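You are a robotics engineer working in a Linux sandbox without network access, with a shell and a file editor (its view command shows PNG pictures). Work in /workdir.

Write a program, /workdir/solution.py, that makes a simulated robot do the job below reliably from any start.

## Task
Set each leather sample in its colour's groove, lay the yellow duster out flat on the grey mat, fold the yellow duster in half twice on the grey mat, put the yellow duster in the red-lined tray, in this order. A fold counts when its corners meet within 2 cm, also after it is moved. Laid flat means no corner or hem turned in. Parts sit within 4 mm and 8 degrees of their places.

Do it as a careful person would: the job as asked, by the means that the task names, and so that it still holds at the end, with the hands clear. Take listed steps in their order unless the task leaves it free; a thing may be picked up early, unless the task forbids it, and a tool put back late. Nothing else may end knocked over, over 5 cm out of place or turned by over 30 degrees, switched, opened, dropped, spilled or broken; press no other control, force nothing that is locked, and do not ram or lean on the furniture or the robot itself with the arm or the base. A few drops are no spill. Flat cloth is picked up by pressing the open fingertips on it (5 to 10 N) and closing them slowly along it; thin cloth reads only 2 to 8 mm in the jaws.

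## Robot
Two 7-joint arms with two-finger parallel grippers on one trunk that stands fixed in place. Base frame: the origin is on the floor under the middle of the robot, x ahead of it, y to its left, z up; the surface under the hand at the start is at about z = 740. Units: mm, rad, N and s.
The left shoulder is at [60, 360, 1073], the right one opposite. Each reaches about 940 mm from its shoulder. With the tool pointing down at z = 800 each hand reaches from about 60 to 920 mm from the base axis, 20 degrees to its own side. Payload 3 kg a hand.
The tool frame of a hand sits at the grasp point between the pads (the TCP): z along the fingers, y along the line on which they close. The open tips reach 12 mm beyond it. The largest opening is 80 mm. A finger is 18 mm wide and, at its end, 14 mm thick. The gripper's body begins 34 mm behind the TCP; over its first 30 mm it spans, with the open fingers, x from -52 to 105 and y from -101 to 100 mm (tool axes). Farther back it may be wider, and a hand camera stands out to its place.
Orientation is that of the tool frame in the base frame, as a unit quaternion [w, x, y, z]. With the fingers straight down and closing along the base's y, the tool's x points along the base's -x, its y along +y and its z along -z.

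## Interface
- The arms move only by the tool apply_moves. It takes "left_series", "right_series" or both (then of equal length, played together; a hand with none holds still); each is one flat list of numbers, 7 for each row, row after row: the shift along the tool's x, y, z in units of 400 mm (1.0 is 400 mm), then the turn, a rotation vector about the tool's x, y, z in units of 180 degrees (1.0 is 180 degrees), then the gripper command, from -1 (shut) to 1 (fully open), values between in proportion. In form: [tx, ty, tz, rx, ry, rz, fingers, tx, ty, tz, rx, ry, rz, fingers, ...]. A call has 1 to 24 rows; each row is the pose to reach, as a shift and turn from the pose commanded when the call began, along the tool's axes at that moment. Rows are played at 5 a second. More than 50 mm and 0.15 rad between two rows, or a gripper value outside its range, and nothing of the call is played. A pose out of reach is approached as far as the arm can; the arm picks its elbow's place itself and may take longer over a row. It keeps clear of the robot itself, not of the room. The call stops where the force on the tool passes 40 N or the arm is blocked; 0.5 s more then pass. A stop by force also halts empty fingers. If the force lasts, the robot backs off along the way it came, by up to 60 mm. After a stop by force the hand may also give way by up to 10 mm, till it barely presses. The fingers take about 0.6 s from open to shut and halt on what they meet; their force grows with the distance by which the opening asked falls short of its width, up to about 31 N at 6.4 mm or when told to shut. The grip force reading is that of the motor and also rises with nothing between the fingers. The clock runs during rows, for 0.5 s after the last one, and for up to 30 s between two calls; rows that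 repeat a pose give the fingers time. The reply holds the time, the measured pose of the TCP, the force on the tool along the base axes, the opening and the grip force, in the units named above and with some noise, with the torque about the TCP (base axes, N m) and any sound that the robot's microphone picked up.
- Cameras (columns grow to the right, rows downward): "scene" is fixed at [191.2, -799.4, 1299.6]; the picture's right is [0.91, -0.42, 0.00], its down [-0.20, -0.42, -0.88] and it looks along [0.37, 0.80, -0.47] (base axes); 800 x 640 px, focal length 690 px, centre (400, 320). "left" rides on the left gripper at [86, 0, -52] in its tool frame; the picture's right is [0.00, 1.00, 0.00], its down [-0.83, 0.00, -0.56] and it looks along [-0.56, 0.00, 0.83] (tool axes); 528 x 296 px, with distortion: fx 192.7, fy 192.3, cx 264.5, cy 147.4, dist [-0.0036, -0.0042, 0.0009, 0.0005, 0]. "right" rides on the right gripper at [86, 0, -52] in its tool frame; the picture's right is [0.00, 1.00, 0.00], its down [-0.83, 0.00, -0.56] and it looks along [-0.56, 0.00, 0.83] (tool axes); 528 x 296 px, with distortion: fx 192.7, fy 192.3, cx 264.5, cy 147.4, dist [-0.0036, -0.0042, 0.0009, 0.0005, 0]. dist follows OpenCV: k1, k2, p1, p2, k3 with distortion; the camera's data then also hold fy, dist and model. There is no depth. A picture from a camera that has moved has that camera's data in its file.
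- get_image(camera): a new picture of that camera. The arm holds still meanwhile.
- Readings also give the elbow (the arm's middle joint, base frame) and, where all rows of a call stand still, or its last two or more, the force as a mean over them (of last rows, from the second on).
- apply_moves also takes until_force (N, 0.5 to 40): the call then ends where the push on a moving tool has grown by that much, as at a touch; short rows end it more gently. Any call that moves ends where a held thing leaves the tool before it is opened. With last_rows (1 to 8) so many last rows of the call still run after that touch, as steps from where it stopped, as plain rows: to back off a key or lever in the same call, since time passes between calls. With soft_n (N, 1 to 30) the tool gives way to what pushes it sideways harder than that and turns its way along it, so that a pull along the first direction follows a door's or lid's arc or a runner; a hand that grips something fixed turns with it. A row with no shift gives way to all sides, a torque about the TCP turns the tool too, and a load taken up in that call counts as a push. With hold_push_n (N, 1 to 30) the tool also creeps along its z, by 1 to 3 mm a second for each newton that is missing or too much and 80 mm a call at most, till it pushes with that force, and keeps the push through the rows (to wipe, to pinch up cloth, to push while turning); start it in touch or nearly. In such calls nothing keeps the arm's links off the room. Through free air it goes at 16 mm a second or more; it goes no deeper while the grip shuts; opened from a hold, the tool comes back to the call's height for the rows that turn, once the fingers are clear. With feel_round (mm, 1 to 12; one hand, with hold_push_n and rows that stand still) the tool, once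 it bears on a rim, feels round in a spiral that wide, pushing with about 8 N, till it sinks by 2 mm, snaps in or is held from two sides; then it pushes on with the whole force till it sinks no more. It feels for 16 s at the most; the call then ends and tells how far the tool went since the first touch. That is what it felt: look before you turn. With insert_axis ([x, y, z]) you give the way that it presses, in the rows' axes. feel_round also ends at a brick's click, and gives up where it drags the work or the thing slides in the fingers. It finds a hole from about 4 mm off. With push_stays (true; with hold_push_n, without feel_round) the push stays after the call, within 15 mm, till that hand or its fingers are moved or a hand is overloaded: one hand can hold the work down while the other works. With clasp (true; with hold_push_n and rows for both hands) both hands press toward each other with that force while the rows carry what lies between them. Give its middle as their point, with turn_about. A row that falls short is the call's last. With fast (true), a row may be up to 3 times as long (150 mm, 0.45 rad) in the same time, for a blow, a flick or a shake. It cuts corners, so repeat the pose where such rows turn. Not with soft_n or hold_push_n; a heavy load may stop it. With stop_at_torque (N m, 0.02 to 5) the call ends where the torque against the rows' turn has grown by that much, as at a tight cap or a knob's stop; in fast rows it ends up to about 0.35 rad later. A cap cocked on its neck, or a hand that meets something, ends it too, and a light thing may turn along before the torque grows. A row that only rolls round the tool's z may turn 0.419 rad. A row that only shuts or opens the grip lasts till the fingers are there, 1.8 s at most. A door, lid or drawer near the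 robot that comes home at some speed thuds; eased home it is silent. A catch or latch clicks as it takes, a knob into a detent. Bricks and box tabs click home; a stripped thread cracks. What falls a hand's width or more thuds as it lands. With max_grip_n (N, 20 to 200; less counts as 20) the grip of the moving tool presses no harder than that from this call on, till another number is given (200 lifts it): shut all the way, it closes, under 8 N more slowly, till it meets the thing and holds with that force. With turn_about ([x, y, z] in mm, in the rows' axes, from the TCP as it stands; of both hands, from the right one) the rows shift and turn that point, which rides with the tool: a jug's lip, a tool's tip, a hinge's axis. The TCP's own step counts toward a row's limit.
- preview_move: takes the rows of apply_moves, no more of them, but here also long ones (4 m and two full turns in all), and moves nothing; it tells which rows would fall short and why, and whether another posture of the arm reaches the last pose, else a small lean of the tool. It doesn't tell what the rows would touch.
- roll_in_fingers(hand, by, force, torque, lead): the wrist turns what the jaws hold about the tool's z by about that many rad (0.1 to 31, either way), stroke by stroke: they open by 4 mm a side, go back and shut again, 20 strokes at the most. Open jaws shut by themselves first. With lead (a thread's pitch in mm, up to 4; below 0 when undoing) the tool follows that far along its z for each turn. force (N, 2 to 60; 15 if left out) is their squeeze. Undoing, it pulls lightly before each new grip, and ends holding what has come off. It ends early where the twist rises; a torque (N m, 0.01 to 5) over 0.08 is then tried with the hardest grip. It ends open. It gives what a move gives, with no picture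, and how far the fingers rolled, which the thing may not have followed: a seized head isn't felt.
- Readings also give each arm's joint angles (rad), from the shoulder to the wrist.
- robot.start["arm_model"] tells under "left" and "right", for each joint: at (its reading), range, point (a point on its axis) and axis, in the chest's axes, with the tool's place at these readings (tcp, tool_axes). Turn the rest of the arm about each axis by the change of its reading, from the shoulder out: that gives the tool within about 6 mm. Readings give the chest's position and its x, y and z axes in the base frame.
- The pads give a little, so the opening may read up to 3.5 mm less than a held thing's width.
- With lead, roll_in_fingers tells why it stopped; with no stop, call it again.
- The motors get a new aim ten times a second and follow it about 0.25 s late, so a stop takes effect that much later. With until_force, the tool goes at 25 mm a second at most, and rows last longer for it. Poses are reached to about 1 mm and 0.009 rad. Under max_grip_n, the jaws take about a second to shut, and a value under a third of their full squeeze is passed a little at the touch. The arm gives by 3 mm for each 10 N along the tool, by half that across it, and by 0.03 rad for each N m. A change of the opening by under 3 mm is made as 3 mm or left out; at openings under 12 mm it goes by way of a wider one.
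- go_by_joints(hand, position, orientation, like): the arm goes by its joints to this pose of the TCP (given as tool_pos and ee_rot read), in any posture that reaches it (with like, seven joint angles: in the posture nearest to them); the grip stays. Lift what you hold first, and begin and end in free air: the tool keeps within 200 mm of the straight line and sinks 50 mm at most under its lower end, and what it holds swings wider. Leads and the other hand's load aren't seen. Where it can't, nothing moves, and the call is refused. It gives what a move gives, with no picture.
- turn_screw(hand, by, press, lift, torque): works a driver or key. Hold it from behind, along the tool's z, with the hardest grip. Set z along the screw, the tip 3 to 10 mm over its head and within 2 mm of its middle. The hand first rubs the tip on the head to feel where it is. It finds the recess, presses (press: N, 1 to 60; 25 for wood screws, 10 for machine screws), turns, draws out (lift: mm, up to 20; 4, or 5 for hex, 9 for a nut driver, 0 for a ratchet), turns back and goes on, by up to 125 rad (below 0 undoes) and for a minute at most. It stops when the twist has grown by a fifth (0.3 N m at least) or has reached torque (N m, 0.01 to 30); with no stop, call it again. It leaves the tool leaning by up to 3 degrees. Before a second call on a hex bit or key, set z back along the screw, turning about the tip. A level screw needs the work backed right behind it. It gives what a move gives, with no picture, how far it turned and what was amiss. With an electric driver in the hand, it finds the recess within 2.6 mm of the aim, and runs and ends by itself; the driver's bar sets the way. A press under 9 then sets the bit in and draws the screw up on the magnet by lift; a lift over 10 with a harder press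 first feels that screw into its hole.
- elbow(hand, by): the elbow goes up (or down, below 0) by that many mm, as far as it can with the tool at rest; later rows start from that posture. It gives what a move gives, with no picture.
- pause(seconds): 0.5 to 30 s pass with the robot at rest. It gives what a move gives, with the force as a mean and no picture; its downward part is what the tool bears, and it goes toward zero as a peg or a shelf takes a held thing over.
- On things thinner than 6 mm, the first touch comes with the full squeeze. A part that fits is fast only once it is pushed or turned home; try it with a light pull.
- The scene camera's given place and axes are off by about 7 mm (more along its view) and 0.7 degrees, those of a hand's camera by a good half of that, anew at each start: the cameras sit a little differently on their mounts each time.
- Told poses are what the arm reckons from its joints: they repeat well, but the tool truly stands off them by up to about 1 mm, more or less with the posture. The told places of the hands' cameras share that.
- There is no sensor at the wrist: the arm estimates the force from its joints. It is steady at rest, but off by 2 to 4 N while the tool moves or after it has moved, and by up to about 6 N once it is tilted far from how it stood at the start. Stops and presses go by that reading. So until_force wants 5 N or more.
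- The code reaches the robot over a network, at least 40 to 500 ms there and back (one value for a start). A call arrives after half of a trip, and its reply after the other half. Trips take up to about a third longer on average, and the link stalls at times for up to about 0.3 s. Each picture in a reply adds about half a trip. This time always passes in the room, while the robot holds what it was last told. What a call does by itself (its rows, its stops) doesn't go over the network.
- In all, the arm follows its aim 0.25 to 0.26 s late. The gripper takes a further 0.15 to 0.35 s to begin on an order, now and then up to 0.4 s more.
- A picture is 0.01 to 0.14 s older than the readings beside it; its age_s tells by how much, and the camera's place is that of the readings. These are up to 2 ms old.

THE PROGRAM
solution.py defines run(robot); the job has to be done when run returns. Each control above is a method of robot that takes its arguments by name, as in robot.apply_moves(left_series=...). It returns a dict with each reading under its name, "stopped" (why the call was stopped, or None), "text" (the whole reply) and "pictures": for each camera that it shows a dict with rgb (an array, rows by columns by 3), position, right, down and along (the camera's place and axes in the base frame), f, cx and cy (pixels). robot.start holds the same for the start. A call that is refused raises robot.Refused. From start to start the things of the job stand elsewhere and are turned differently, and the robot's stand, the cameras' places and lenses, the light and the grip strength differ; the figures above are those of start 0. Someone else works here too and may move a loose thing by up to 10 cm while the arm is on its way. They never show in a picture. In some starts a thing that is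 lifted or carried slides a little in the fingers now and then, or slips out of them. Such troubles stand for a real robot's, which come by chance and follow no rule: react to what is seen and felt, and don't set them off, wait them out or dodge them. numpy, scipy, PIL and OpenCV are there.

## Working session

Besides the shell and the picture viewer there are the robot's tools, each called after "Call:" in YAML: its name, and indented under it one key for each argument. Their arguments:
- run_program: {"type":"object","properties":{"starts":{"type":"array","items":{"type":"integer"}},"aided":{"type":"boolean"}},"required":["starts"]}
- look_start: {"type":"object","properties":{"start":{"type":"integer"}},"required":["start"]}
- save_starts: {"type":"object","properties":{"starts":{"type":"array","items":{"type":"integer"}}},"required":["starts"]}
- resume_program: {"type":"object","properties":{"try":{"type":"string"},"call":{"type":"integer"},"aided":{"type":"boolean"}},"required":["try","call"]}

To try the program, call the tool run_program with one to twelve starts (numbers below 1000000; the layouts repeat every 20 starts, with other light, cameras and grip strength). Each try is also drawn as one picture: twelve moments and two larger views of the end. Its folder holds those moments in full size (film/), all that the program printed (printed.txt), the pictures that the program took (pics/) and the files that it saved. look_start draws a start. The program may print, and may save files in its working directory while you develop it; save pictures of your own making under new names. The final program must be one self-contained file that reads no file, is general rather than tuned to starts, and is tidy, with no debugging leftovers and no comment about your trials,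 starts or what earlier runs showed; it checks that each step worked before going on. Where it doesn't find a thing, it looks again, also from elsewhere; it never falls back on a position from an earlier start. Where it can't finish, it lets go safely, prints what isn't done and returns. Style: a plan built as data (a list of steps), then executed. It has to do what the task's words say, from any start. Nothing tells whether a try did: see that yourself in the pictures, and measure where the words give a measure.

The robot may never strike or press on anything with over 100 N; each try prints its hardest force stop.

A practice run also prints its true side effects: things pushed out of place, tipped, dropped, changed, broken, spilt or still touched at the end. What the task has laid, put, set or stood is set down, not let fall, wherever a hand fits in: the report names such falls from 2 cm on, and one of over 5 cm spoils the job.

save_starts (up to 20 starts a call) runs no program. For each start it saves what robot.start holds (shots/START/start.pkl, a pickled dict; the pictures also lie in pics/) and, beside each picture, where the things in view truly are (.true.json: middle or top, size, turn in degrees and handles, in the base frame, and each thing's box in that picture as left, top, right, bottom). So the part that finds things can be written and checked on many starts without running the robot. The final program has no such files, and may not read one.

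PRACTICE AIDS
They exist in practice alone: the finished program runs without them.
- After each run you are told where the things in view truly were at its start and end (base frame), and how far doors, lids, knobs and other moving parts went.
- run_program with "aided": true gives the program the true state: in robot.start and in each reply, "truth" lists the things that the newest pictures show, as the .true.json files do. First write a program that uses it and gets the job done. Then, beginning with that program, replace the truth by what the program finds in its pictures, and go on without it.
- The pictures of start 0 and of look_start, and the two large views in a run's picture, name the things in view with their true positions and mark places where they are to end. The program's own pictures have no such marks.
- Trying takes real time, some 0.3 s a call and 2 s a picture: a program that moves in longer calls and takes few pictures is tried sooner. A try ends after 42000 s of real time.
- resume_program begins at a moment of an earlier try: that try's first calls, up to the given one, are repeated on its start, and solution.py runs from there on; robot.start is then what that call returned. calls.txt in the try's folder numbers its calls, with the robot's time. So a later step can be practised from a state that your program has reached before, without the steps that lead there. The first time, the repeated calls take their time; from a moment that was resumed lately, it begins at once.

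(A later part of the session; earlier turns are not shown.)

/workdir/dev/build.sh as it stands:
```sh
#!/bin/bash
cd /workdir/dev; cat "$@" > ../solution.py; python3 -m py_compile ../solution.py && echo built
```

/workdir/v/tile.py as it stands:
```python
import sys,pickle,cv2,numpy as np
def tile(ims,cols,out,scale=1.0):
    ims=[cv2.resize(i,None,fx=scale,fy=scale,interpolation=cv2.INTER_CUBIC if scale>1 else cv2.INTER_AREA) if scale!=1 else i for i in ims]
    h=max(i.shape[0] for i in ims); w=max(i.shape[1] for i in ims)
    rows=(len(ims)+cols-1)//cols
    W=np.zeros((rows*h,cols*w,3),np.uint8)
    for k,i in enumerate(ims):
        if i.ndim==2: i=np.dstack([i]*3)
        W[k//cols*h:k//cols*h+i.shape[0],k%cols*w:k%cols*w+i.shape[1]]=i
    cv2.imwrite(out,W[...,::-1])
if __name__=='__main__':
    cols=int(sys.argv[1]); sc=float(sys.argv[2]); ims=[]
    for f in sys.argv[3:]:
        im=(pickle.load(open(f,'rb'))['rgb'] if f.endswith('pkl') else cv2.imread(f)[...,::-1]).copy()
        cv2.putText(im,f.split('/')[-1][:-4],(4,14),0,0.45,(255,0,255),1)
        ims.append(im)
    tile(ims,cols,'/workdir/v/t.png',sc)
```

View /workdir/v/t.png

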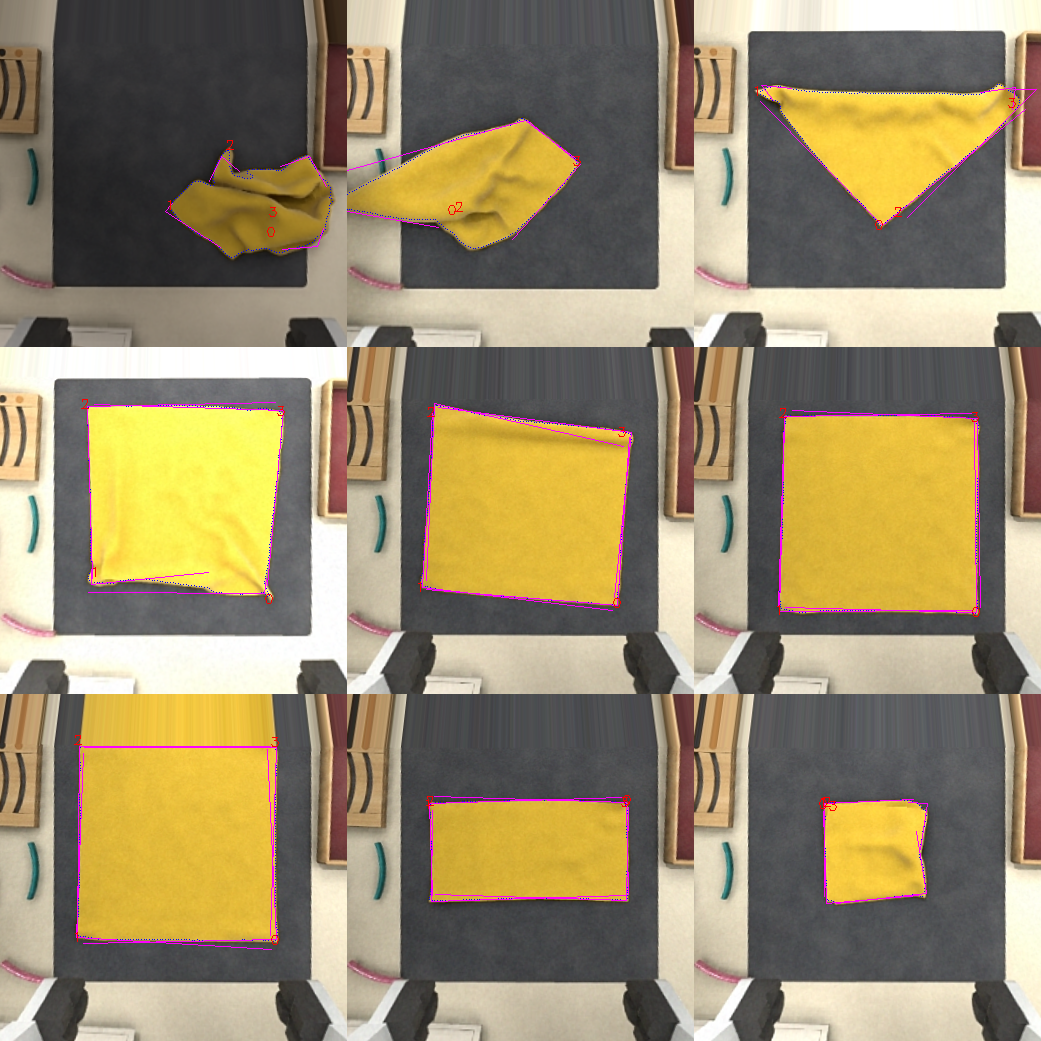

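```bash
cd /workdir/src; wc -l *.py; cat build.sh; cat core.py
```

```text
  250 board.py
  238 core.py
   55 debug.py
  270 samples.py
  113 shape.py
  178 sight.py
   89 site.py
   29 x1.py
   12 x2.py
 1234 total
#!/bin/bash
cd /workdir/src; cat "$@" > ../solution.py; python3 -m py_compile ../solution.py && echo built
"""Sets the leather samples in their grooves, then spreads, folds and puts away the duster.

Lengths are in mm and angles in degrees, in the robot's base frame, unless a comment says otherwise.
"""
import math
from collections import namedtuple

import cv2
import numpy as np
from scipy import ndimage, optimize
from scipy.spatial.transform import Rotation

SIDES = ("left", "right")
TIP = 12.3                                  # the fingertips reach this far beyond the TCP
CAMERA_AT = np.array([86.5, 0.0, -52.0])    # a hand camera's place in the tool frame
FINGERS_DOWN = np.diag([-1.0, 1.0, -1.0])
LOWEST_YAW = {"left": -225.0, "right": -135.0}


class Hitch(Exception):
    """A move or a check has failed; the step may be attempted again."""


# ---------------------------------------------------------------- geometry

def vec(*parts):
    return np.array(parts, float)


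def unit(v):
    return np.asarray(v, float) / np.linalg.norm(v)


def length(v):
    return float(np.linalg.norm(v))


def at(point, z):
    return vec(point[0], point[1], z)


def heading(angle):
    return vec(math.cos(math.radians(angle)), math.sin(math.radians(angle)))


def bearing(v):
    return math.degrees(math.atan2(v[1], v[0]))


def leftward(v):
    return vec(-v[1], v[0])


def wrap(angle, period=360.0):
    return (angle + period / 2) % period - period / 2


def placed(points, pose):
    """Points of a thing's own frame in the outer frame, given its pose (x, y, yaw)."""
    points = np.array(points, float)
    ahead = heading(pose[2])
    points[..., :2] = points[..., :1] * ahead + points[..., 1:2] * leftward(ahead) + pose[:2]
    return points


def local(points, pose):
    """Points of the outer frame in the frame of a thing with the pose (x, y, yaw)."""
    ahead = heading(pose[2])
    return (np.asarray(points, float)[..., :2] - pose[:2]) @ np.array([ahead, leftward(ahead)]).T


def attitude(turn):
    """The tool's axes for (yaw, pitch, roll); at zero the fingers point down and the camera is on the robot's side."""
    return Rotation.from_euler("ZYX", turn, degrees=True).as_matrix() @ FINGERS_DOWN


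def yaw_facing(side, direction):
    """The yaw, within the arm's range, at which the hand's camera looks along the direction."""
    return (bearing(direction) - LOWEST_YAW[side]) % 360 + LOWEST_YAW[side]


To = namedtuple("To", "pos turn grip", defaults=(None, None, None))


def vantage(target, distance, yaw, pitch=23.0, grip=None):
    """The hand's pose that has the target in the middle of the free part of its camera's picture."""
    axes = attitude((yaw, pitch, 0.0))
    sight = axes @ vec(-math.sin(math.radians(23)), 0.0, math.cos(math.radians(23)))
    return To(target - distance * sight - axes @ CAMERA_AT, (yaw, pitch, 0.0), grip)


# ---------------------------------------------------------------- cameras

class View:
    """A picture with its camera's geometry; mount corrects the camera's told pose, and gain its colour cast."""

    FINGER_ROW = 200

    def __init__(self, picture, mount, gain):
        self.picture, self.gain = picture, gain
        self.rgb = np.asarray(picture["rgb"])
        u, _, vt = np.linalg.svd(np.array([picture["right"], picture["down"], picture["along"]], float))
        told = u @ vt
        self.axes = Rotation.from_rotvec(mount[3:], degrees=True).as_matrix() @ told
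        self.eye = np.array(picture["position"], float) + mount[:3] @ told
        self.focal = vec(picture["f"], picture.get("fy", picture["f"]))
        self.middle = vec(picture["cx"], picture["cy"])
        self.dist = np.array(picture.get("dist", np.zeros(5)), float)

    def project(self, points):
        seen = (np.asarray(points, float) - self.eye) @ self.axes.T
        depth = np.maximum(seen[..., 2], 1e-3)
        x, y = seen[..., 0] / depth, seen[..., 1] / depth
        k1, k2, p1, p2, k3 = self.dist
        r2 = np.minimum(x * x + y * y, 3.0)
        gain = 1 + r2 * (k1 + r2 * (k2 + r2 * k3))
        bent = np.stack([x * gain + 2 * p1 * x * y + p2 * (r2 + 2 * x * x),
                         y * gain + 2 * p2 * x * y + p1 * (r2 + 2 * y * y)], -1)
        return bent * self.focal + self.middle

    def on_level(self, pixels, z):
        """Where the rays through the pixels meet the level z."""
        matrix = np.array([[self.focal[0], 0, self.middle[0]], [0, self.focal[1], self.middle[1]], [0, 0, 1]])
        flat = cv2.undistortPoints(np.asarray(pixels, float).reshape(-1, 1, 2), matrix, self.dist).reshape(-1, 2)
        rays = np.c_[flat, np.ones(len(flat))] @ self.axes
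        return self.eye + rays * (z - self.eye[2]) / rays[:, 2:]

    def shows(self, pixels):
        """Which pixels lie in the picture and clear of the hand's own fingers."""
        rows, columns = self.rgb.shape[:2]
        u, v = pixels[..., 0], pixels[..., 1]
        return (u > 2) & (u < columns - 3) & (v > 2) & (v < self.FINGER_ROW)

    def colours(self, pixels):
        """The picture's colours at an array (rows, columns, 2) of pixels."""
        grid = pixels.astype(np.float32)
        return cv2.remap(self.rgb * np.float32(self.gain), grid[..., 0], grid[..., 1], cv2.INTER_LINEAR,
                         borderMode=cv2.BORDER_REPLICATE)

    def white(self):
        """The lightness of the table, on the scale of tones()."""
        return float(np.log(np.percentile(self.rgb[:self.FINGER_ROW:2, ::2].mean(-1), 90) + 8))


# ---------------------------------------------------------------- arms

class Arms:
    """Plays waypoints on one or both arms and keeps their latest readings."""

    def __init__(self, robot):
        self.robot = robot
        self.reading = robot.start
        self.grip = {side: self.width(side) if self.width(side) > 12 else 0.0 for side in SIDES}
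        self.mount = {side: np.zeros(6) for side in SIDES}
        self.gain = {side: np.ones(3) for side in SIDES}
        self.yaw = {side: 0.0 for side in SIDES}
        for side in SIDES:
            self.yaw[side] = yaw_facing(side, heading(self.turn(side)[0]))

    def pos(self, side):
        return np.array(self.reading[side + "_tool_pos"], float)

    def axes(self, side):
        w, x, y, z = self.reading[side + "_ee_rot"]
        return Rotation.from_quat([x, y, z, w]).as_matrix()

    def turn(self, side):
        turn = Rotation.from_matrix(self.axes(side) @ FINGERS_DOWN).as_euler("ZYX", degrees=True)
        turn[0] = self.yaw[side] + wrap(turn[0] - self.yaw[side])
        return turn

    def width(self, side):
        return self.reading[side + "_gripper_width"]

    def look(self, side):
        return View(self.robot.get_image(camera=side)["pictures"][side], self.mount[side], self.gain[side])

    def wait(self, seconds=0.5):
        self.reading = self.robot.pause(seconds=seconds)

    def _states(self, ways, step):
        """Cuts the waypoints into rows of (x, y, z, yaw, pitch, roll, grip), equally many for each hand."""
        now = {side: np.r_[self.pos(side), self.turn(side), self.grip[side]] for side in ways}
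        states = {side: [] for side in ways}
        for i in range(max(map(len, ways.values()))):
            aims, count = {}, 0
            for side, way in ways.items():
                aims[side] = aim = now[side].copy()
                for part, value in zip((slice(0, 3), slice(3, 6), slice(6, 7)), way[min(i, len(way) - 1)]):
                    if value is not None:
                        aim[part] = value
                change = aim - now[side]
                count = max(count, length(change[:3]) / step, length(change[3:6]) / 7.5, change.any())
            for side in ways:
                states[side] += list(np.linspace(now[side], aims[side], math.ceil(count) + 1)[1:])
            now = aims
        return states

    def _series(self, side, states):
        origin, axes = self.pos(side), self.axes(side)
        series = []
        for state in states:
            series += list((state[:3] - origin) @ axes / 400)
            series += list(Rotation.from_matrix(axes.T @ attitude(state[3:6])).as_rotvec() / math.pi)
            series.append(np.clip(state[6] / 40 - 1, -1, 1))
        return [float(number) for number in series]

    def move(self, ways, step=40.0, **options):
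        """Plays {side: [To, ...]}. Tells whether a touch that was asked for ended it; any other stop is a Hitch."""
        states = self._states(ways, step)
        count = max(map(len, states.values()))
        for rows in np.array_split(range(count), math.ceil(count / 22)) if count else ():
            part = {side: [states[side][row] for row in rows] for side in ways}
            series = {side + "_series": self._series(side, part[side]) for side in ways}
            try:
                self.reading = self.robot.apply_moves(**series, **options)
            except self.robot.Refused as refusal:
                raise Hitch(f"a move was refused: {refusal}") from refusal
            stopped = self.reading["stopped"]
            for side in ways:
                self.yaw[side] = part[side][-1][3]
                self.grip[side] = self.width(side) if stopped and self.width(side) > 12 else part[side][-1][6]
            if stopped and "as much as was asked" in stopped:
                return True
            if stopped:
                raise Hitch(stopped)
        return False

    def go(self, side, *way, **options):
        return self.move({side: way}, **options)

    def touch(self, side, spot, turn, lowest, highest):
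        """Lowers the TCP over the spot till the hand feels a touch below highest, or reaches lowest."""
        for _ in range(4):
            self.go(side, To(at(spot, lowest), turn), step=2.0, until_force=5)
            if self.pos(side)[2] < highest:
                break
        return self.pos(side)
```

```bash
cd /workdir/src; cat sight.py site.py
```

```text
# ---------------------------------------------------------------- seeing: common tools

class Plan:
    """A square top view of the level z, resampled from a picture; rows run along x and columns along y."""

    def __init__(self, view, middle, size, z, scale):
        self.scale = scale
        steps = np.arange(-size / 2, size / 2, scale)
        self.origin = np.asarray(middle[:2], float) + steps[0]
        self.xy = np.stack(np.meshgrid(middle[0] + steps, middle[1] + steps, indexing="ij"), -1)
        pixels = view.project(np.dstack([self.xy, np.full(self.xy.shape[:2], z)]))
        self.seen = view.shows(pixels)
        self.rgb = view.colours(pixels)

    def point(self, cell):
        return self.origin + np.asarray(cell, float) * self.scale

    def sample(self, image, points):
        cells = (np.asarray(points, float)[..., :2] - self.origin) / self.scale
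        return ndimage.map_coordinates(np.asarray(image, np.float32), np.moveaxis(cells, -1, 0), order=1)

    def stencil(self, shape, yaw, reach):
        """The function shape, of points in a thing's own frame, as a filter kernel for that yaw."""
        steps = np.arange(-round(reach / self.scale), round(reach / self.scale) + 1) * self.scale
        grid = np.stack(np.meshgrid(steps, steps, indexing="ij"), -1)
        return shape(local(grid, vec(0, 0, yaw))).astype(np.float32)

    def match(self, image, shape, reach, yaws):
        """For each cell, the best response of the image to the shape and the yaw that gives it."""
        image = np.asarray(image, np.float32)
        best, best_yaw = np.full(image.shape, -np.inf, np.float32), np.zeros(image.shape)
        for yaw in yaws:
            response = cv2.filter2D(image, -1, self.stencil(shape, yaw, reach), borderType=cv2.BORDER_CONSTANT)
            best_yaw[response > best] = yaw
            best = np.maximum(best, response)
        return best, best_yaw

    def peak(self, response, yaws):
        cell = np.unravel_index(np.argmax(response), response.shape)
        return np.r_[self.point(cell), yaws[cell]], float(response[cell])


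def tones(rgb):
    """Logarithmic colours: lightness, red over green, and yellow over blue."""
    r, g, b = np.moveaxis(np.log(np.asarray(rgb, np.float32) + 8), -1, 0)
    return np.stack([(r + g + b) / 3, r - g, (r + g) / 2 - b], -1)


def softened(misfits):
    """Residuals for a least-squares fit that pays little heed to outliers."""
    return np.sign(misfits) * np.sqrt(np.log1p(misfits ** 2))


def share(mask):
    return mask / max(mask.sum(), 1)


def square_distance(points, half):
    """Signed distance from a rectangle's outline, positive outside."""
    return np.max(np.abs(points) - half, axis=-1)


def square_outline(side, count, margin):
    """Points along a square's sides and the outward normal at each."""
    along = np.linspace(margin - side / 2, side / 2 - margin, count)
    normals = np.repeat([heading(angle) for angle in (0, 90, 180, 270)], count, axis=0)
    return normals * side / 2 + np.tile(along, 4)[:, None] * normals[:, ::-1] * (-1, 1), normals


def dark_edges(view, points, normals, reach, accept):
    """Finds the pixel near each point where the picture turns most from dark to light along the normal.

    accept judges the tones of the dark and the light side. Returns the indices of the points that have such an
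    edge within reach (mm), and the edges' pixels.
    """
    start = view.project(points)
    across = view.project(points + np.c_[normals, np.zeros(len(normals))]) - start
    along = view.project(points + np.c_[-normals[:, 1], normals[:, 0], np.zeros(len(normals))]) - start
    along /= np.linalg.norm(along, axis=1, keepdims=True) + 1e-9
    across -= along * (across * along).sum(1, keepdims=True)
    density = np.linalg.norm(across, axis=1, keepdims=True) + 1e-9
    across = across / density

    def strip(offsets):
        pixels = start[:, None] + offsets[..., None] * across[:, None]
        return pixels, sum(view.colours(pixels + k * along[:, None]) for k in (-1, 0, 1)) / 3

    offsets = np.linspace(-1, 1, 41) * (reach * np.minimum(density, 4) + 0.5)
    rise = (strip(offsets + 1.0)[1] - strip(offsets - 1.0)[1]).mean(-1)
    offset = np.take_along_axis(offsets, rise.argmax(1)[:, None], 1)
    for _ in range(2):
        pixels, colours = strip(offset + np.linspace(-2.5, 2.5, 11))
        dark, light = colours[:, :2].mean(1), colours[:, -2:].mean(1)
        filled = (colours.mean(-1) - dark.mean(-1)[:, None]) / np.maximum((light - dark).mean(-1), 1)[:, None]
        offset = offset + 2.75 * (1 - 2 * np.clip(filled, 0, 1).mean(1, keepdims=True))
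    good = np.flatnonzero(view.shows(pixels).all(1) & accept(tones(dark), tones(light)))
    return good, (start + offset * across)[good]


# ---------------------------------------------------------------- the mat, and the cameras' mounts

MAT_SIDE = 390.0
MAT_THICKNESS = 2.0


def on_mat(points, mat):
    """Signed distance from the mat's outline, negative on the mat."""
    return square_distance(local(points, mat), MAT_SIDE / 2)


def spot_mat(view, z):
    """The rough pose of the mat, a grey square darker than what lies round it, or None."""
    plan = Plan(view, view.eye, 1400, z, 5.0)
    tone = tones(plan.rgb)
    table = np.median(tone[plan.seen & (tone[..., 0] >= np.percentile(tone[plan.seen, 0], 80))], axis=0)
    light, red, yellow = np.moveaxis(tone - table, -1, 0)
    grey = (light < -0.4) & (light > -1.45) & (np.abs(red + 0.06) < 0.12) & (np.abs(yellow + 0.17) < 0.2)
    evidence = plan.seen * (grey * 1.0 - (light > -0.3))

    def shape(points):
        distance = square_distance(points, MAT_SIDE / 2)
        return share((distance < 0) & (distance > -40)) - share((distance > 0) & (distance < 18))

    pose, score = plan.peak(*plan.match(evidence, shape, 0.75 * MAT_SIDE, range(-45, 45, 3)))
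    return pose if score > 0.9 else None


def mat_to_table(dark, light):
    return (light[:, 0] - dark[:, 0] > 0.45) & (light[:, 1] - dark[:, 1] < 0.14) & (light[:, 2] - dark[:, 2] < 0.32)


def grey_gain(view, mat, z):
    """The gains of red, green and blue that make the mat neutral grey."""
    plan = Plan(view, mat, MAT_SIDE / 2, z, 4.0)
    grey = np.median(plan.rgb[plan.seen], axis=0) / view.gain
    return grey.mean() / grey


def calibrate(views, mat, z):
    """Fits the mat's pose and the camera's mount to the mat's edges in one hand's pictures."""
    outline, normals = square_outline(MAT_SIDE, 40, 14)
    # The unknowns: the mat's pose, the bloom of light edges in pixels, the mount, and a small slip of each view.
    known = np.r_[mat, 0.0, np.zeros(6 + 3 * len(views))]
    spread = np.r_[30, 30, 5, 0.3, 4, 4, 6, 0.5, 0.5, 0.5, np.full(3 * len(views), 0.4)]
    guess = known.copy()

    def corrected(guess, number):
        slip = np.r_[guess[10 + 3 * number:13 + 3 * number], 0, 0, 0]
        return View(views[number].picture, guess[4:10] + slip, views[number].gain)

    def misfit(guess, edges, noise):
        parts = []
        for number, index, pixels, levels in edges:
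            view = corrected(guess, number)
            points = view.on_level(pixels, levels[:, None])
            beyond = (local(points, guess[:3]) * normals[index]).sum(1) - MAT_SIDE / 2
            parts.append(beyond * view.focal[0] / np.linalg.norm(points - view.eye, axis=1) - guess[3])
        return np.r_[softened(np.concatenate(parts) / noise), (guess - known) / spread]

    for reach, noise in ((24, 3.0), (14, 1.5), (7, 0.7), (3, 0.3), (2, 0.3)):
        edges = []
        for number in range(len(views)):
            view = corrected(guess, number)
            levels = z - MAT_THICKNESS * (normals @ local(view.eye, guess[:3]) > MAT_SIDE / 2)
            index, pixels = dark_edges(view, np.c_[placed(outline, guess[:3]), levels],
                                       placed(normals, vec(0, 0, guess[2])), reach, mat_to_table)
            if len(index):
                edges.append((number, index, pixels, levels[index]))
        if sum(len(edge[1]) for edge in edges) < 20 * len(views):
            raise Hitch("the mat's edges are not seen well enough")
        fit = optimize.least_squares(misfit, guess, x_scale=spread, args=(edges, noise), max_nfev=12)
        guess = fit.x
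    if np.median(np.abs(fit.fun)) > 1.0:
        raise Hitch("the pictures of the mat disagree")
    calibrate.info = (guess[3], np.median(np.abs(fit.fun)) * 0.3, [len(e[1]) for e in edges], np.abs(guess[10:]).max())  #DBG
    return guess[:3], guess[4:10]


# ---------------------------------------------------------------- the workplace

class Site:
    """The arms, and what is known of the table that they work on."""

    SURVEY_SPOTS = ((540, 0), (620, 150), (620, -150), (420, 150), (420, -150))

    def __init__(self, robot):
        self.arms = Arms(robot)
        self.table = 740.0
        self.mat = None
        self.leaflet = None
        self.contact = {}       # each hand's TCP height when its fingertips touch the mat

    def point(self, x, y, z=None):
        """A point given in the mat's frame, with its height over the table."""
        return at(placed(vec(x, y), self.mat), self.table + (MAT_THICKNESS if z is None else z))

    def aside(self, side):
        """The way of a hand up and out to its own side."""
        here = self.arms.pos(side)
        rest = vec(400, (450 if side == "left" else -450) + (0 if self.mat is None else self.mat[1] / 2), self.table + 260)
        return [To(at(here, max(here[2], self.table + 130))), To(rest, (0, 0, 0))]

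    def get_bearings(self):
        """Finds the mat, feels its height with each hand, and calibrates each hand's camera on its edges."""
        arms, poses = self.arms, []
        for side, other, sign in (("left", "right", -1), ("right", "left", 1)):
            arms.move({other: self.aside(other), side: [To(at(arms.pos(side), self.table + 300), grip=44)]})
            if self.mat is None:
                self.mat = self.search_mat(side)
            views = []
            for x, y, distance, yaw, pitch in ((0, 0, 450, 0, 23), (0, 0, 340, 90, 23), (70, 0, 300, 165, 23),
                                               (90, 20, 210, 90, 0), (110, 0, 210, 0, 0)):
                arms.go(side, vantage(self.point(x, sign * y), distance, sign * yaw, pitch))
                views.append(arms.look(side))
            arms.gain[side] = grey_gain(views[0], self.mat, self.point(0, 0)[2])
            self.feel_mat(side)
            views = [View(view.picture, np.zeros(6), arms.gain[side]) for view in views]
            try:
                pose, arms.mount[side] = calibrate(views, self.mat, self.contact[side] - TIP)
            except Hitch:
                self.mat = None
                raise
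            poses.append(pose)
            self.mat = np.mean(poses, axis=0)
            print(side, arms.mount[side].round(1), self.contact[side], end=" ")  #DBG
        self.table = np.mean(list(self.contact.values())) - TIP - MAT_THICKNESS

    def search_mat(self, side):
        for spot in self.SURVEY_SPOTS:
            self.arms.go(side, vantage(at(spot, self.table), 470, 0))
            pose = spot_mat(self.arms.look(side), self.table + MAT_THICKNESS)
            if pose is not None:
                return pose
        raise Hitch("the grey mat is not found")

    def feel_mat(self, side):
        spot, level = self.point(0, 40), self.table + MAT_THICKNESS + TIP
        self.arms.go(side, To(at(spot, level + 40), (0, 0, 0)), To(at(spot, level + 12)))
        self.contact[side] = self.arms.touch(side, spot, (0, 0, 0), level - 12, level + 6)[2]
        self.arms.go(side, To(at(spot, level + 100)))

    def clearance(self, pos, turn):
        """How far the hand's body stays in front of the leaflet at this pose."""
        if self.leaflet is None:
            return math.inf
        body = [(x, sign * y, -34) for x, y in ((-52, 25), (-30, 101), (30, 101), (108, 25)) for sign in (-1, 1)]
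        points = pos + np.array(body) @ attitude(turn).T
        own = local(points, self.leaflet)
        gaps = LEAFLET_SLOPE * (points[:, 2] - self.table) - own[:, 0]
        return gaps.min() if np.abs(own[:, 1]).min() < LEAFLET_HALF_WIDTH + 20 else math.inf

    def clear_of_leaflet(self, pos):
        """The position, moved away from the leaflet as far as an upright hand needs to turn freely."""
        if self.leaflet is None:
            return pos
        lack = local(pos, self.leaflet)[0] + 128 - LEAFLET_SLOPE * (pos[2] + 34 - self.table)
        return pos - max(lack, 0) * at(heading(self.leaflet[2]), 0)

    def travel(self, side, pose, height):
        """Takes a hand to the pose, rising to that height over the table first, and keeps it off the leaflet."""
        here = self.arms.pos(side)
        raised = at(here, max(here[2], self.table + height))
        over = at(pose.pos, max(pose.pos[2], self.table + height))
        self.arms.go(side, To(raised), To(self.clear_of_leaflet(raised)),
                     pose._replace(pos=self.clear_of_leaflet(over)), To(over), pose)
```

```bash
cd /workdir/src; cat shape.py debug.py x2.py; cat ../dev/rs.py; cat ../dev/L.py
```

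```text
# ---------------------------------------------------------------- seeing: duster and tray

DUSTER_SIDE = 298.0
TRAY_HALF_SIZE, TRAY_WALL, TRAY_FLOOR, TRAY_HEIGHT = 100.0, 6.0, 4.0, 24.0


class Corner(namedtuple("Corner", "tip hems runs blunt")):
    """A corner of an outline: the ways of its two edges, how far each runs straight, and how much its tip lacks."""

    @property
    def angle(self):
        return math.degrees(math.acos(np.clip(self.hems[0] @ self.hems[1], -1, 1)))

    def edge_toward(self, point):
        """Which of the two edges leads toward the point."""
        return int(np.argmax(np.array(self.hems) @ (point[:2] - self.tip)))

    def inward(self, edge):
        """The direction from that edge into the cloth."""
        return leftward(self.hems[edge]) * (1 if edge == 0 else -1)


class Outline:
    """The duster's silhouette from above, as points 2 mm apart, counter-clockwise."""

    SPACING = 2.0

    def __init__(self, border, whole):
        walked = np.r_[0, np.cumsum(np.linalg.norm(np.diff(border, axis=0, append=border[:1]), axis=1))]
        steps = np.arange(0, walked[-1], self.SPACING)
        self.points = np.stack([np.interp(steps, walked[:-1], border[:, i]) for i in (0, 1)], -1)
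        self.whole = whole
        moments = cv2.moments(self.points.astype(np.float32))
        self.middle = vec(moments["m10"], moments["m01"]) / moments["m00"]
        self.cover = moments["m00"] / DUSTER_SIDE ** 2

    def farthest(self, direction):
        return self.points[np.argmax(self.points @ direction[:2])]

    def corner(self, near, reach=60.0):
        """The corner at the outline's point nearest to near, from lines along the next reach mm on both sides."""
        index = np.argmin(np.linalg.norm(self.points - near[:2], axis=1))
        lines, runs = [], []
        for sense in (1, -1):
            ahead = np.roll(self.points, -index, axis=0)[::sense][:len(self.points) // 2]
            part = ahead[min(5, len(ahead) - 3):round(reach / self.SPACING)]
            way = np.linalg.svd(part - part.mean(0))[2][0]
            lines.append((part.mean(0), way * np.sign(way @ (part[-1] - part[0]))))
            runs.append(self.straight_run(ahead[3:]))
        (first, first_way), (second, second_way) = lines
        tip = self.points[index]
        if abs(first_way @ second_way) < 0.8:
            tip = first + first_way * ((second - first) @ leftward(second_way)) / (first_way @ leftward(second_way))
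        return Corner(tip, (first_way, second_way), runs, np.linalg.norm(self.points - tip, axis=1).min())

    @staticmethod
    def straight_run(points):
        """How far the points follow a nearly straight line from the first."""
        run = 0.0
        for count in range(6, len(points), 3):
            chord = points[count] - points[0]
            if np.abs((points[:count] - points[0]) @ leftward(unit(chord))).max() > 3 + length(chord) / 25:
                break
            run = length(chord)
        return run

    def box(self):
        """The pose, within 45 degrees of the base's axes, and the size of the tightest rectangle round the outline."""
        yaw = wrap(cv2.minAreaRect(self.points.astype(np.float32))[2], 90)
        own = local(self.points, vec(0, 0, yaw))
        return np.r_[placed((own.max(0) + own.min(0)) / 2, vec(0, 0, yaw)), yaw], np.ptp(own, axis=0)

    def box_corners(self):
        """The outline's corners by their place: {(x sign, y sign): Corner}."""
        yaw = self.box()[0][2]
        return {signs: self.corner(self.farthest(placed(signs, vec(0, 0, yaw))), 80)
                for signs in ((1, 1), (-1, 1), (-1, -1), (1, -1))}


def trace_duster(view, z):
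    """The outline of the duster in a view, taken at the level z, or None."""
    plan = Plan(view, view.eye, 1200, z, 1.5)
    _, red, yellow = np.moveaxis(tones(plan.rgb), -1, 0)
    strength = np.where(plan.seen & (red > -0.15), yellow - 1.5 * np.maximum(red, 0.1), 0)
    labels, count = ndimage.label(ndimage.binary_opening(strength > 0.36, iterations=2))
    sizes = np.bincount(labels.ravel())[1:] * plan.scale ** 2
    if count == 0 or sizes.max() < 3000:
        return None
    cloth = ndimage.binary_fill_holes(labels == 1 + np.argmax(sizes))
    cloth = ndimage.binary_dilation(cloth, iterations=4, mask=strength > 0.36)
    # On the dark mat the true edge lies where the colour is half way, which is farther in.
    shine = plan.rgb[..., :2].mean(-1) - plan.rgb[..., 2]
    cloth &= (shine > 0.5 * ndimage.maximum_filter(shine, 7)) | ndimage.binary_erosion(cloth, iterations=3)
    border = max(cv2.findContours(cloth.astype(np.uint8), cv2.RETR_EXTERNAL, cv2.CHAIN_APPROX_NONE)[0], key=len)
    border = ndimage.gaussian_filter1d(plan.point(border[:, 0, ::-1]), 1.0, axis=0, mode="wrap")
    return Outline(border, plan.seen[ndimage.binary_dilation(cloth, iterations=3)].all())


def spot_tray(view, table):
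    """The pose of the tray with the red lining, or None."""
    plan = Plan(view, view.eye, 1200, table + TRAY_FLOOR, 2.5)
    light, red, yellow = np.moveaxis(tones(plan.rgb), -1, 0)
    lining = plan.seen & (red > 0.38) & (yellow < red - 0.05) & (light < view.white() - 0.7)

    def shape(points):
        distance = square_distance(points, TRAY_HALF_SIZE - TRAY_WALL)
        return share((distance < 0) & (distance > -20)) - share((distance > 0) & (distance < 12))

    pose, score = plan.peak(*plan.match(lining, shape, 160, range(-45, 45, 2)))
    spot_tray.info = score  #DBG
    return pose if score > 0.4 else None


# ---------------------------------------------------------------- DEBUG
import pickle, sys, base64, traceback, time as _time
_T0 = _time.time()
np.set_printoptions(precision=2, suppress=True, linewidth=200)
_look, _move = Arms.look, Arms.move
DBG = {'n': 0, 'truth': {}, 'tag': None}
def _note(r):
    for t in (r.get('truth') or []): DBG['truth'][t['name']] = t
def look(self, side, tag=None):
    r = self.robot.get_image(camera=side); _note(r)
    p = r['pictures'][side]; d = dict(p)
    d['reading'] = {k: v for k, v in self.reading.items() if k not in ('pictures', 'text', 'truth')}
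    d['truth'] = r.get('truth'); d['mount'] = self.mount[side]; d['gain'] = self.gain[side]; d['side'] = side; d['grip'] = self.grip[side]
    f = sys._getframe(1)
    if f.f_code.co_name == 'look_from': f = f.f_back
    name = '%03d_%s_%s' % (DBG['n'], side[0], tag or f.f_code.co_name.strip('<>')); DBG['n'] += 1
    pickle.dump(d, open(name + '.pkl', 'wb'))
    v = View(p, self.mount[side], self.gain[side]); v.name = name
    return v
def move(self, ways, *a, **k):
    try:
        return _move(self, ways, *a, **k)
    except Hitch as e:
        f = sys._getframe(1); st = []
        while f and len(st) < 4: st.append(f'{f.f_code.co_name}:{f.f_lineno}'); f = f.f_back
        print('STOP', self.reading['time_s'], st, str(e)[:110]); raise
    finally:
        _note(self.reading)
Arms.look, Arms.move = look, move
def T(name):
    for k, t in DBG['truth'].items():
        if k.startswith(name): return t
NAMES = ('tan', 'black', 'red l', 'teal', 'brown', 'silver', 'pink')
def tpose(n):
    t = T(NAMES[n]); return t and np.r_[placed(vec(-4.1, 0), vec(*t['centre'][:2], t['yaw'])), t['yaw']]
def dbg_board():
    B = T('grooved'); bp = vec(*B['centre'][:2], B['yaw'])
    for n in range(7):
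        t = T(NAMES[n])
        if t: print(NAMES[n][:3], (local(tpose(n), bp) - (GROOVE_APEXES[n], 0)).round(1), wrap(t['yaw'] - B['yaw']), t['tilt'], t['foot_top_z'][1] - B['foot_top_z'][1], end=' | ')
    print()
def ckpt(tag, *objs):
    a = objs[0].arms; a.wait()
    skip = ('arms', 'site', 'robot', 'reading', 'sorter')
    st = [{k: (('Board', tuple(v)) if isinstance(v, Board) else v) for k, v in vars(o).items() if k not in skip} for o in (a,) + objs]
    pickle.dump({'t': a.reading['time_s'], 'st': st, 'pos': np.r_[a.pos('left'), a.pos('right')], 'only': False}, open(f'ck_{tag}.state', 'wb'))
def restore(blob, *objs):
    a = objs[0].arms; a.wait()
    for c in pickle.loads(base64.b64decode(blob)):
        if length(c['pos'] - np.r_[a.pos('left'), a.pos('right')]) < 1.0 or c['only']:
            for o, s in zip((a,) + objs, c['st']):
                for k, v in s.items(): setattr(o, k, Board(*v[1]) if isinstance(v, tuple) and len(v) and isinstance(v[0], str) and v[0] == 'Board' else v)
            return
def run(robot):
    _note(robot.start)
    site = Site(robot); so = Sorter(site)
    site.get_bearings(); print('mat err', site.mat[:2] - T('grey mat')['top'][:2], site.table)
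    for n in range(14):
        if so.seated(7): break
        try: so.set_next()
        except Hitch as e:
            print('HITCH', e); so.let_go()
        ckpt(f's{n}', site, so)
    dbg_board()
    print(site.arms.reading['time_s'], _time.time() - _T0)
# usage: rs.py RUN:TAG ... -> writes src/state.py, prints the call numbers
import sys, pickle, base64, re
out=[]
for a in sys.argv[1:]:
    run,tag=a.split(':'); c=pickle.load(open(f'/workdir/runs/{run}/ck_{tag}.state','rb')); c['only']=len(sys.argv)==2; out.append(c)
    print(run,tag,c['t'],[l.strip() for l in open(f'/workdir/runs/{run}/calls.txt') if 'pause' in l and ('%.1f'%c['t']) in l])
open('/workdir/src/state.py','w').write('BLOB = %r\n'%base64.b64encode(pickle.dumps(out)))
import sys, glob, pickle, numpy as np, cv2, time
np.set_printoptions(precision=2, suppress=True, linewidth=170)
sys.path.insert(0,'/workdir/v'); sys.path.insert(0,'/workdir/dev')
from tile import tile
from tr import things
import os
for m in ('core','sight','board','site','samples','shape','cloth'):
    f=f'/workdir/src/{m}.py'
    if os.path.exists(f): exec(compile(open(f).read(),f,'exec'),globals())
def pk(run,pat): return [pickle.load(open(f,'rb'))|{'file':f} for f in sorted(glob.glob(f'/workdir/runs/{run}/{pat}.pkl'))]
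def tget(d,name):
    for t in d.get('truth') or []:
        if t['name'].startswith(name): return t
def show(ims,cols,scale=1): tile([np.clip(i,0,255).astype(np.uint8) for i in ims],cols,'/workdir/v/t.png',scale)
```

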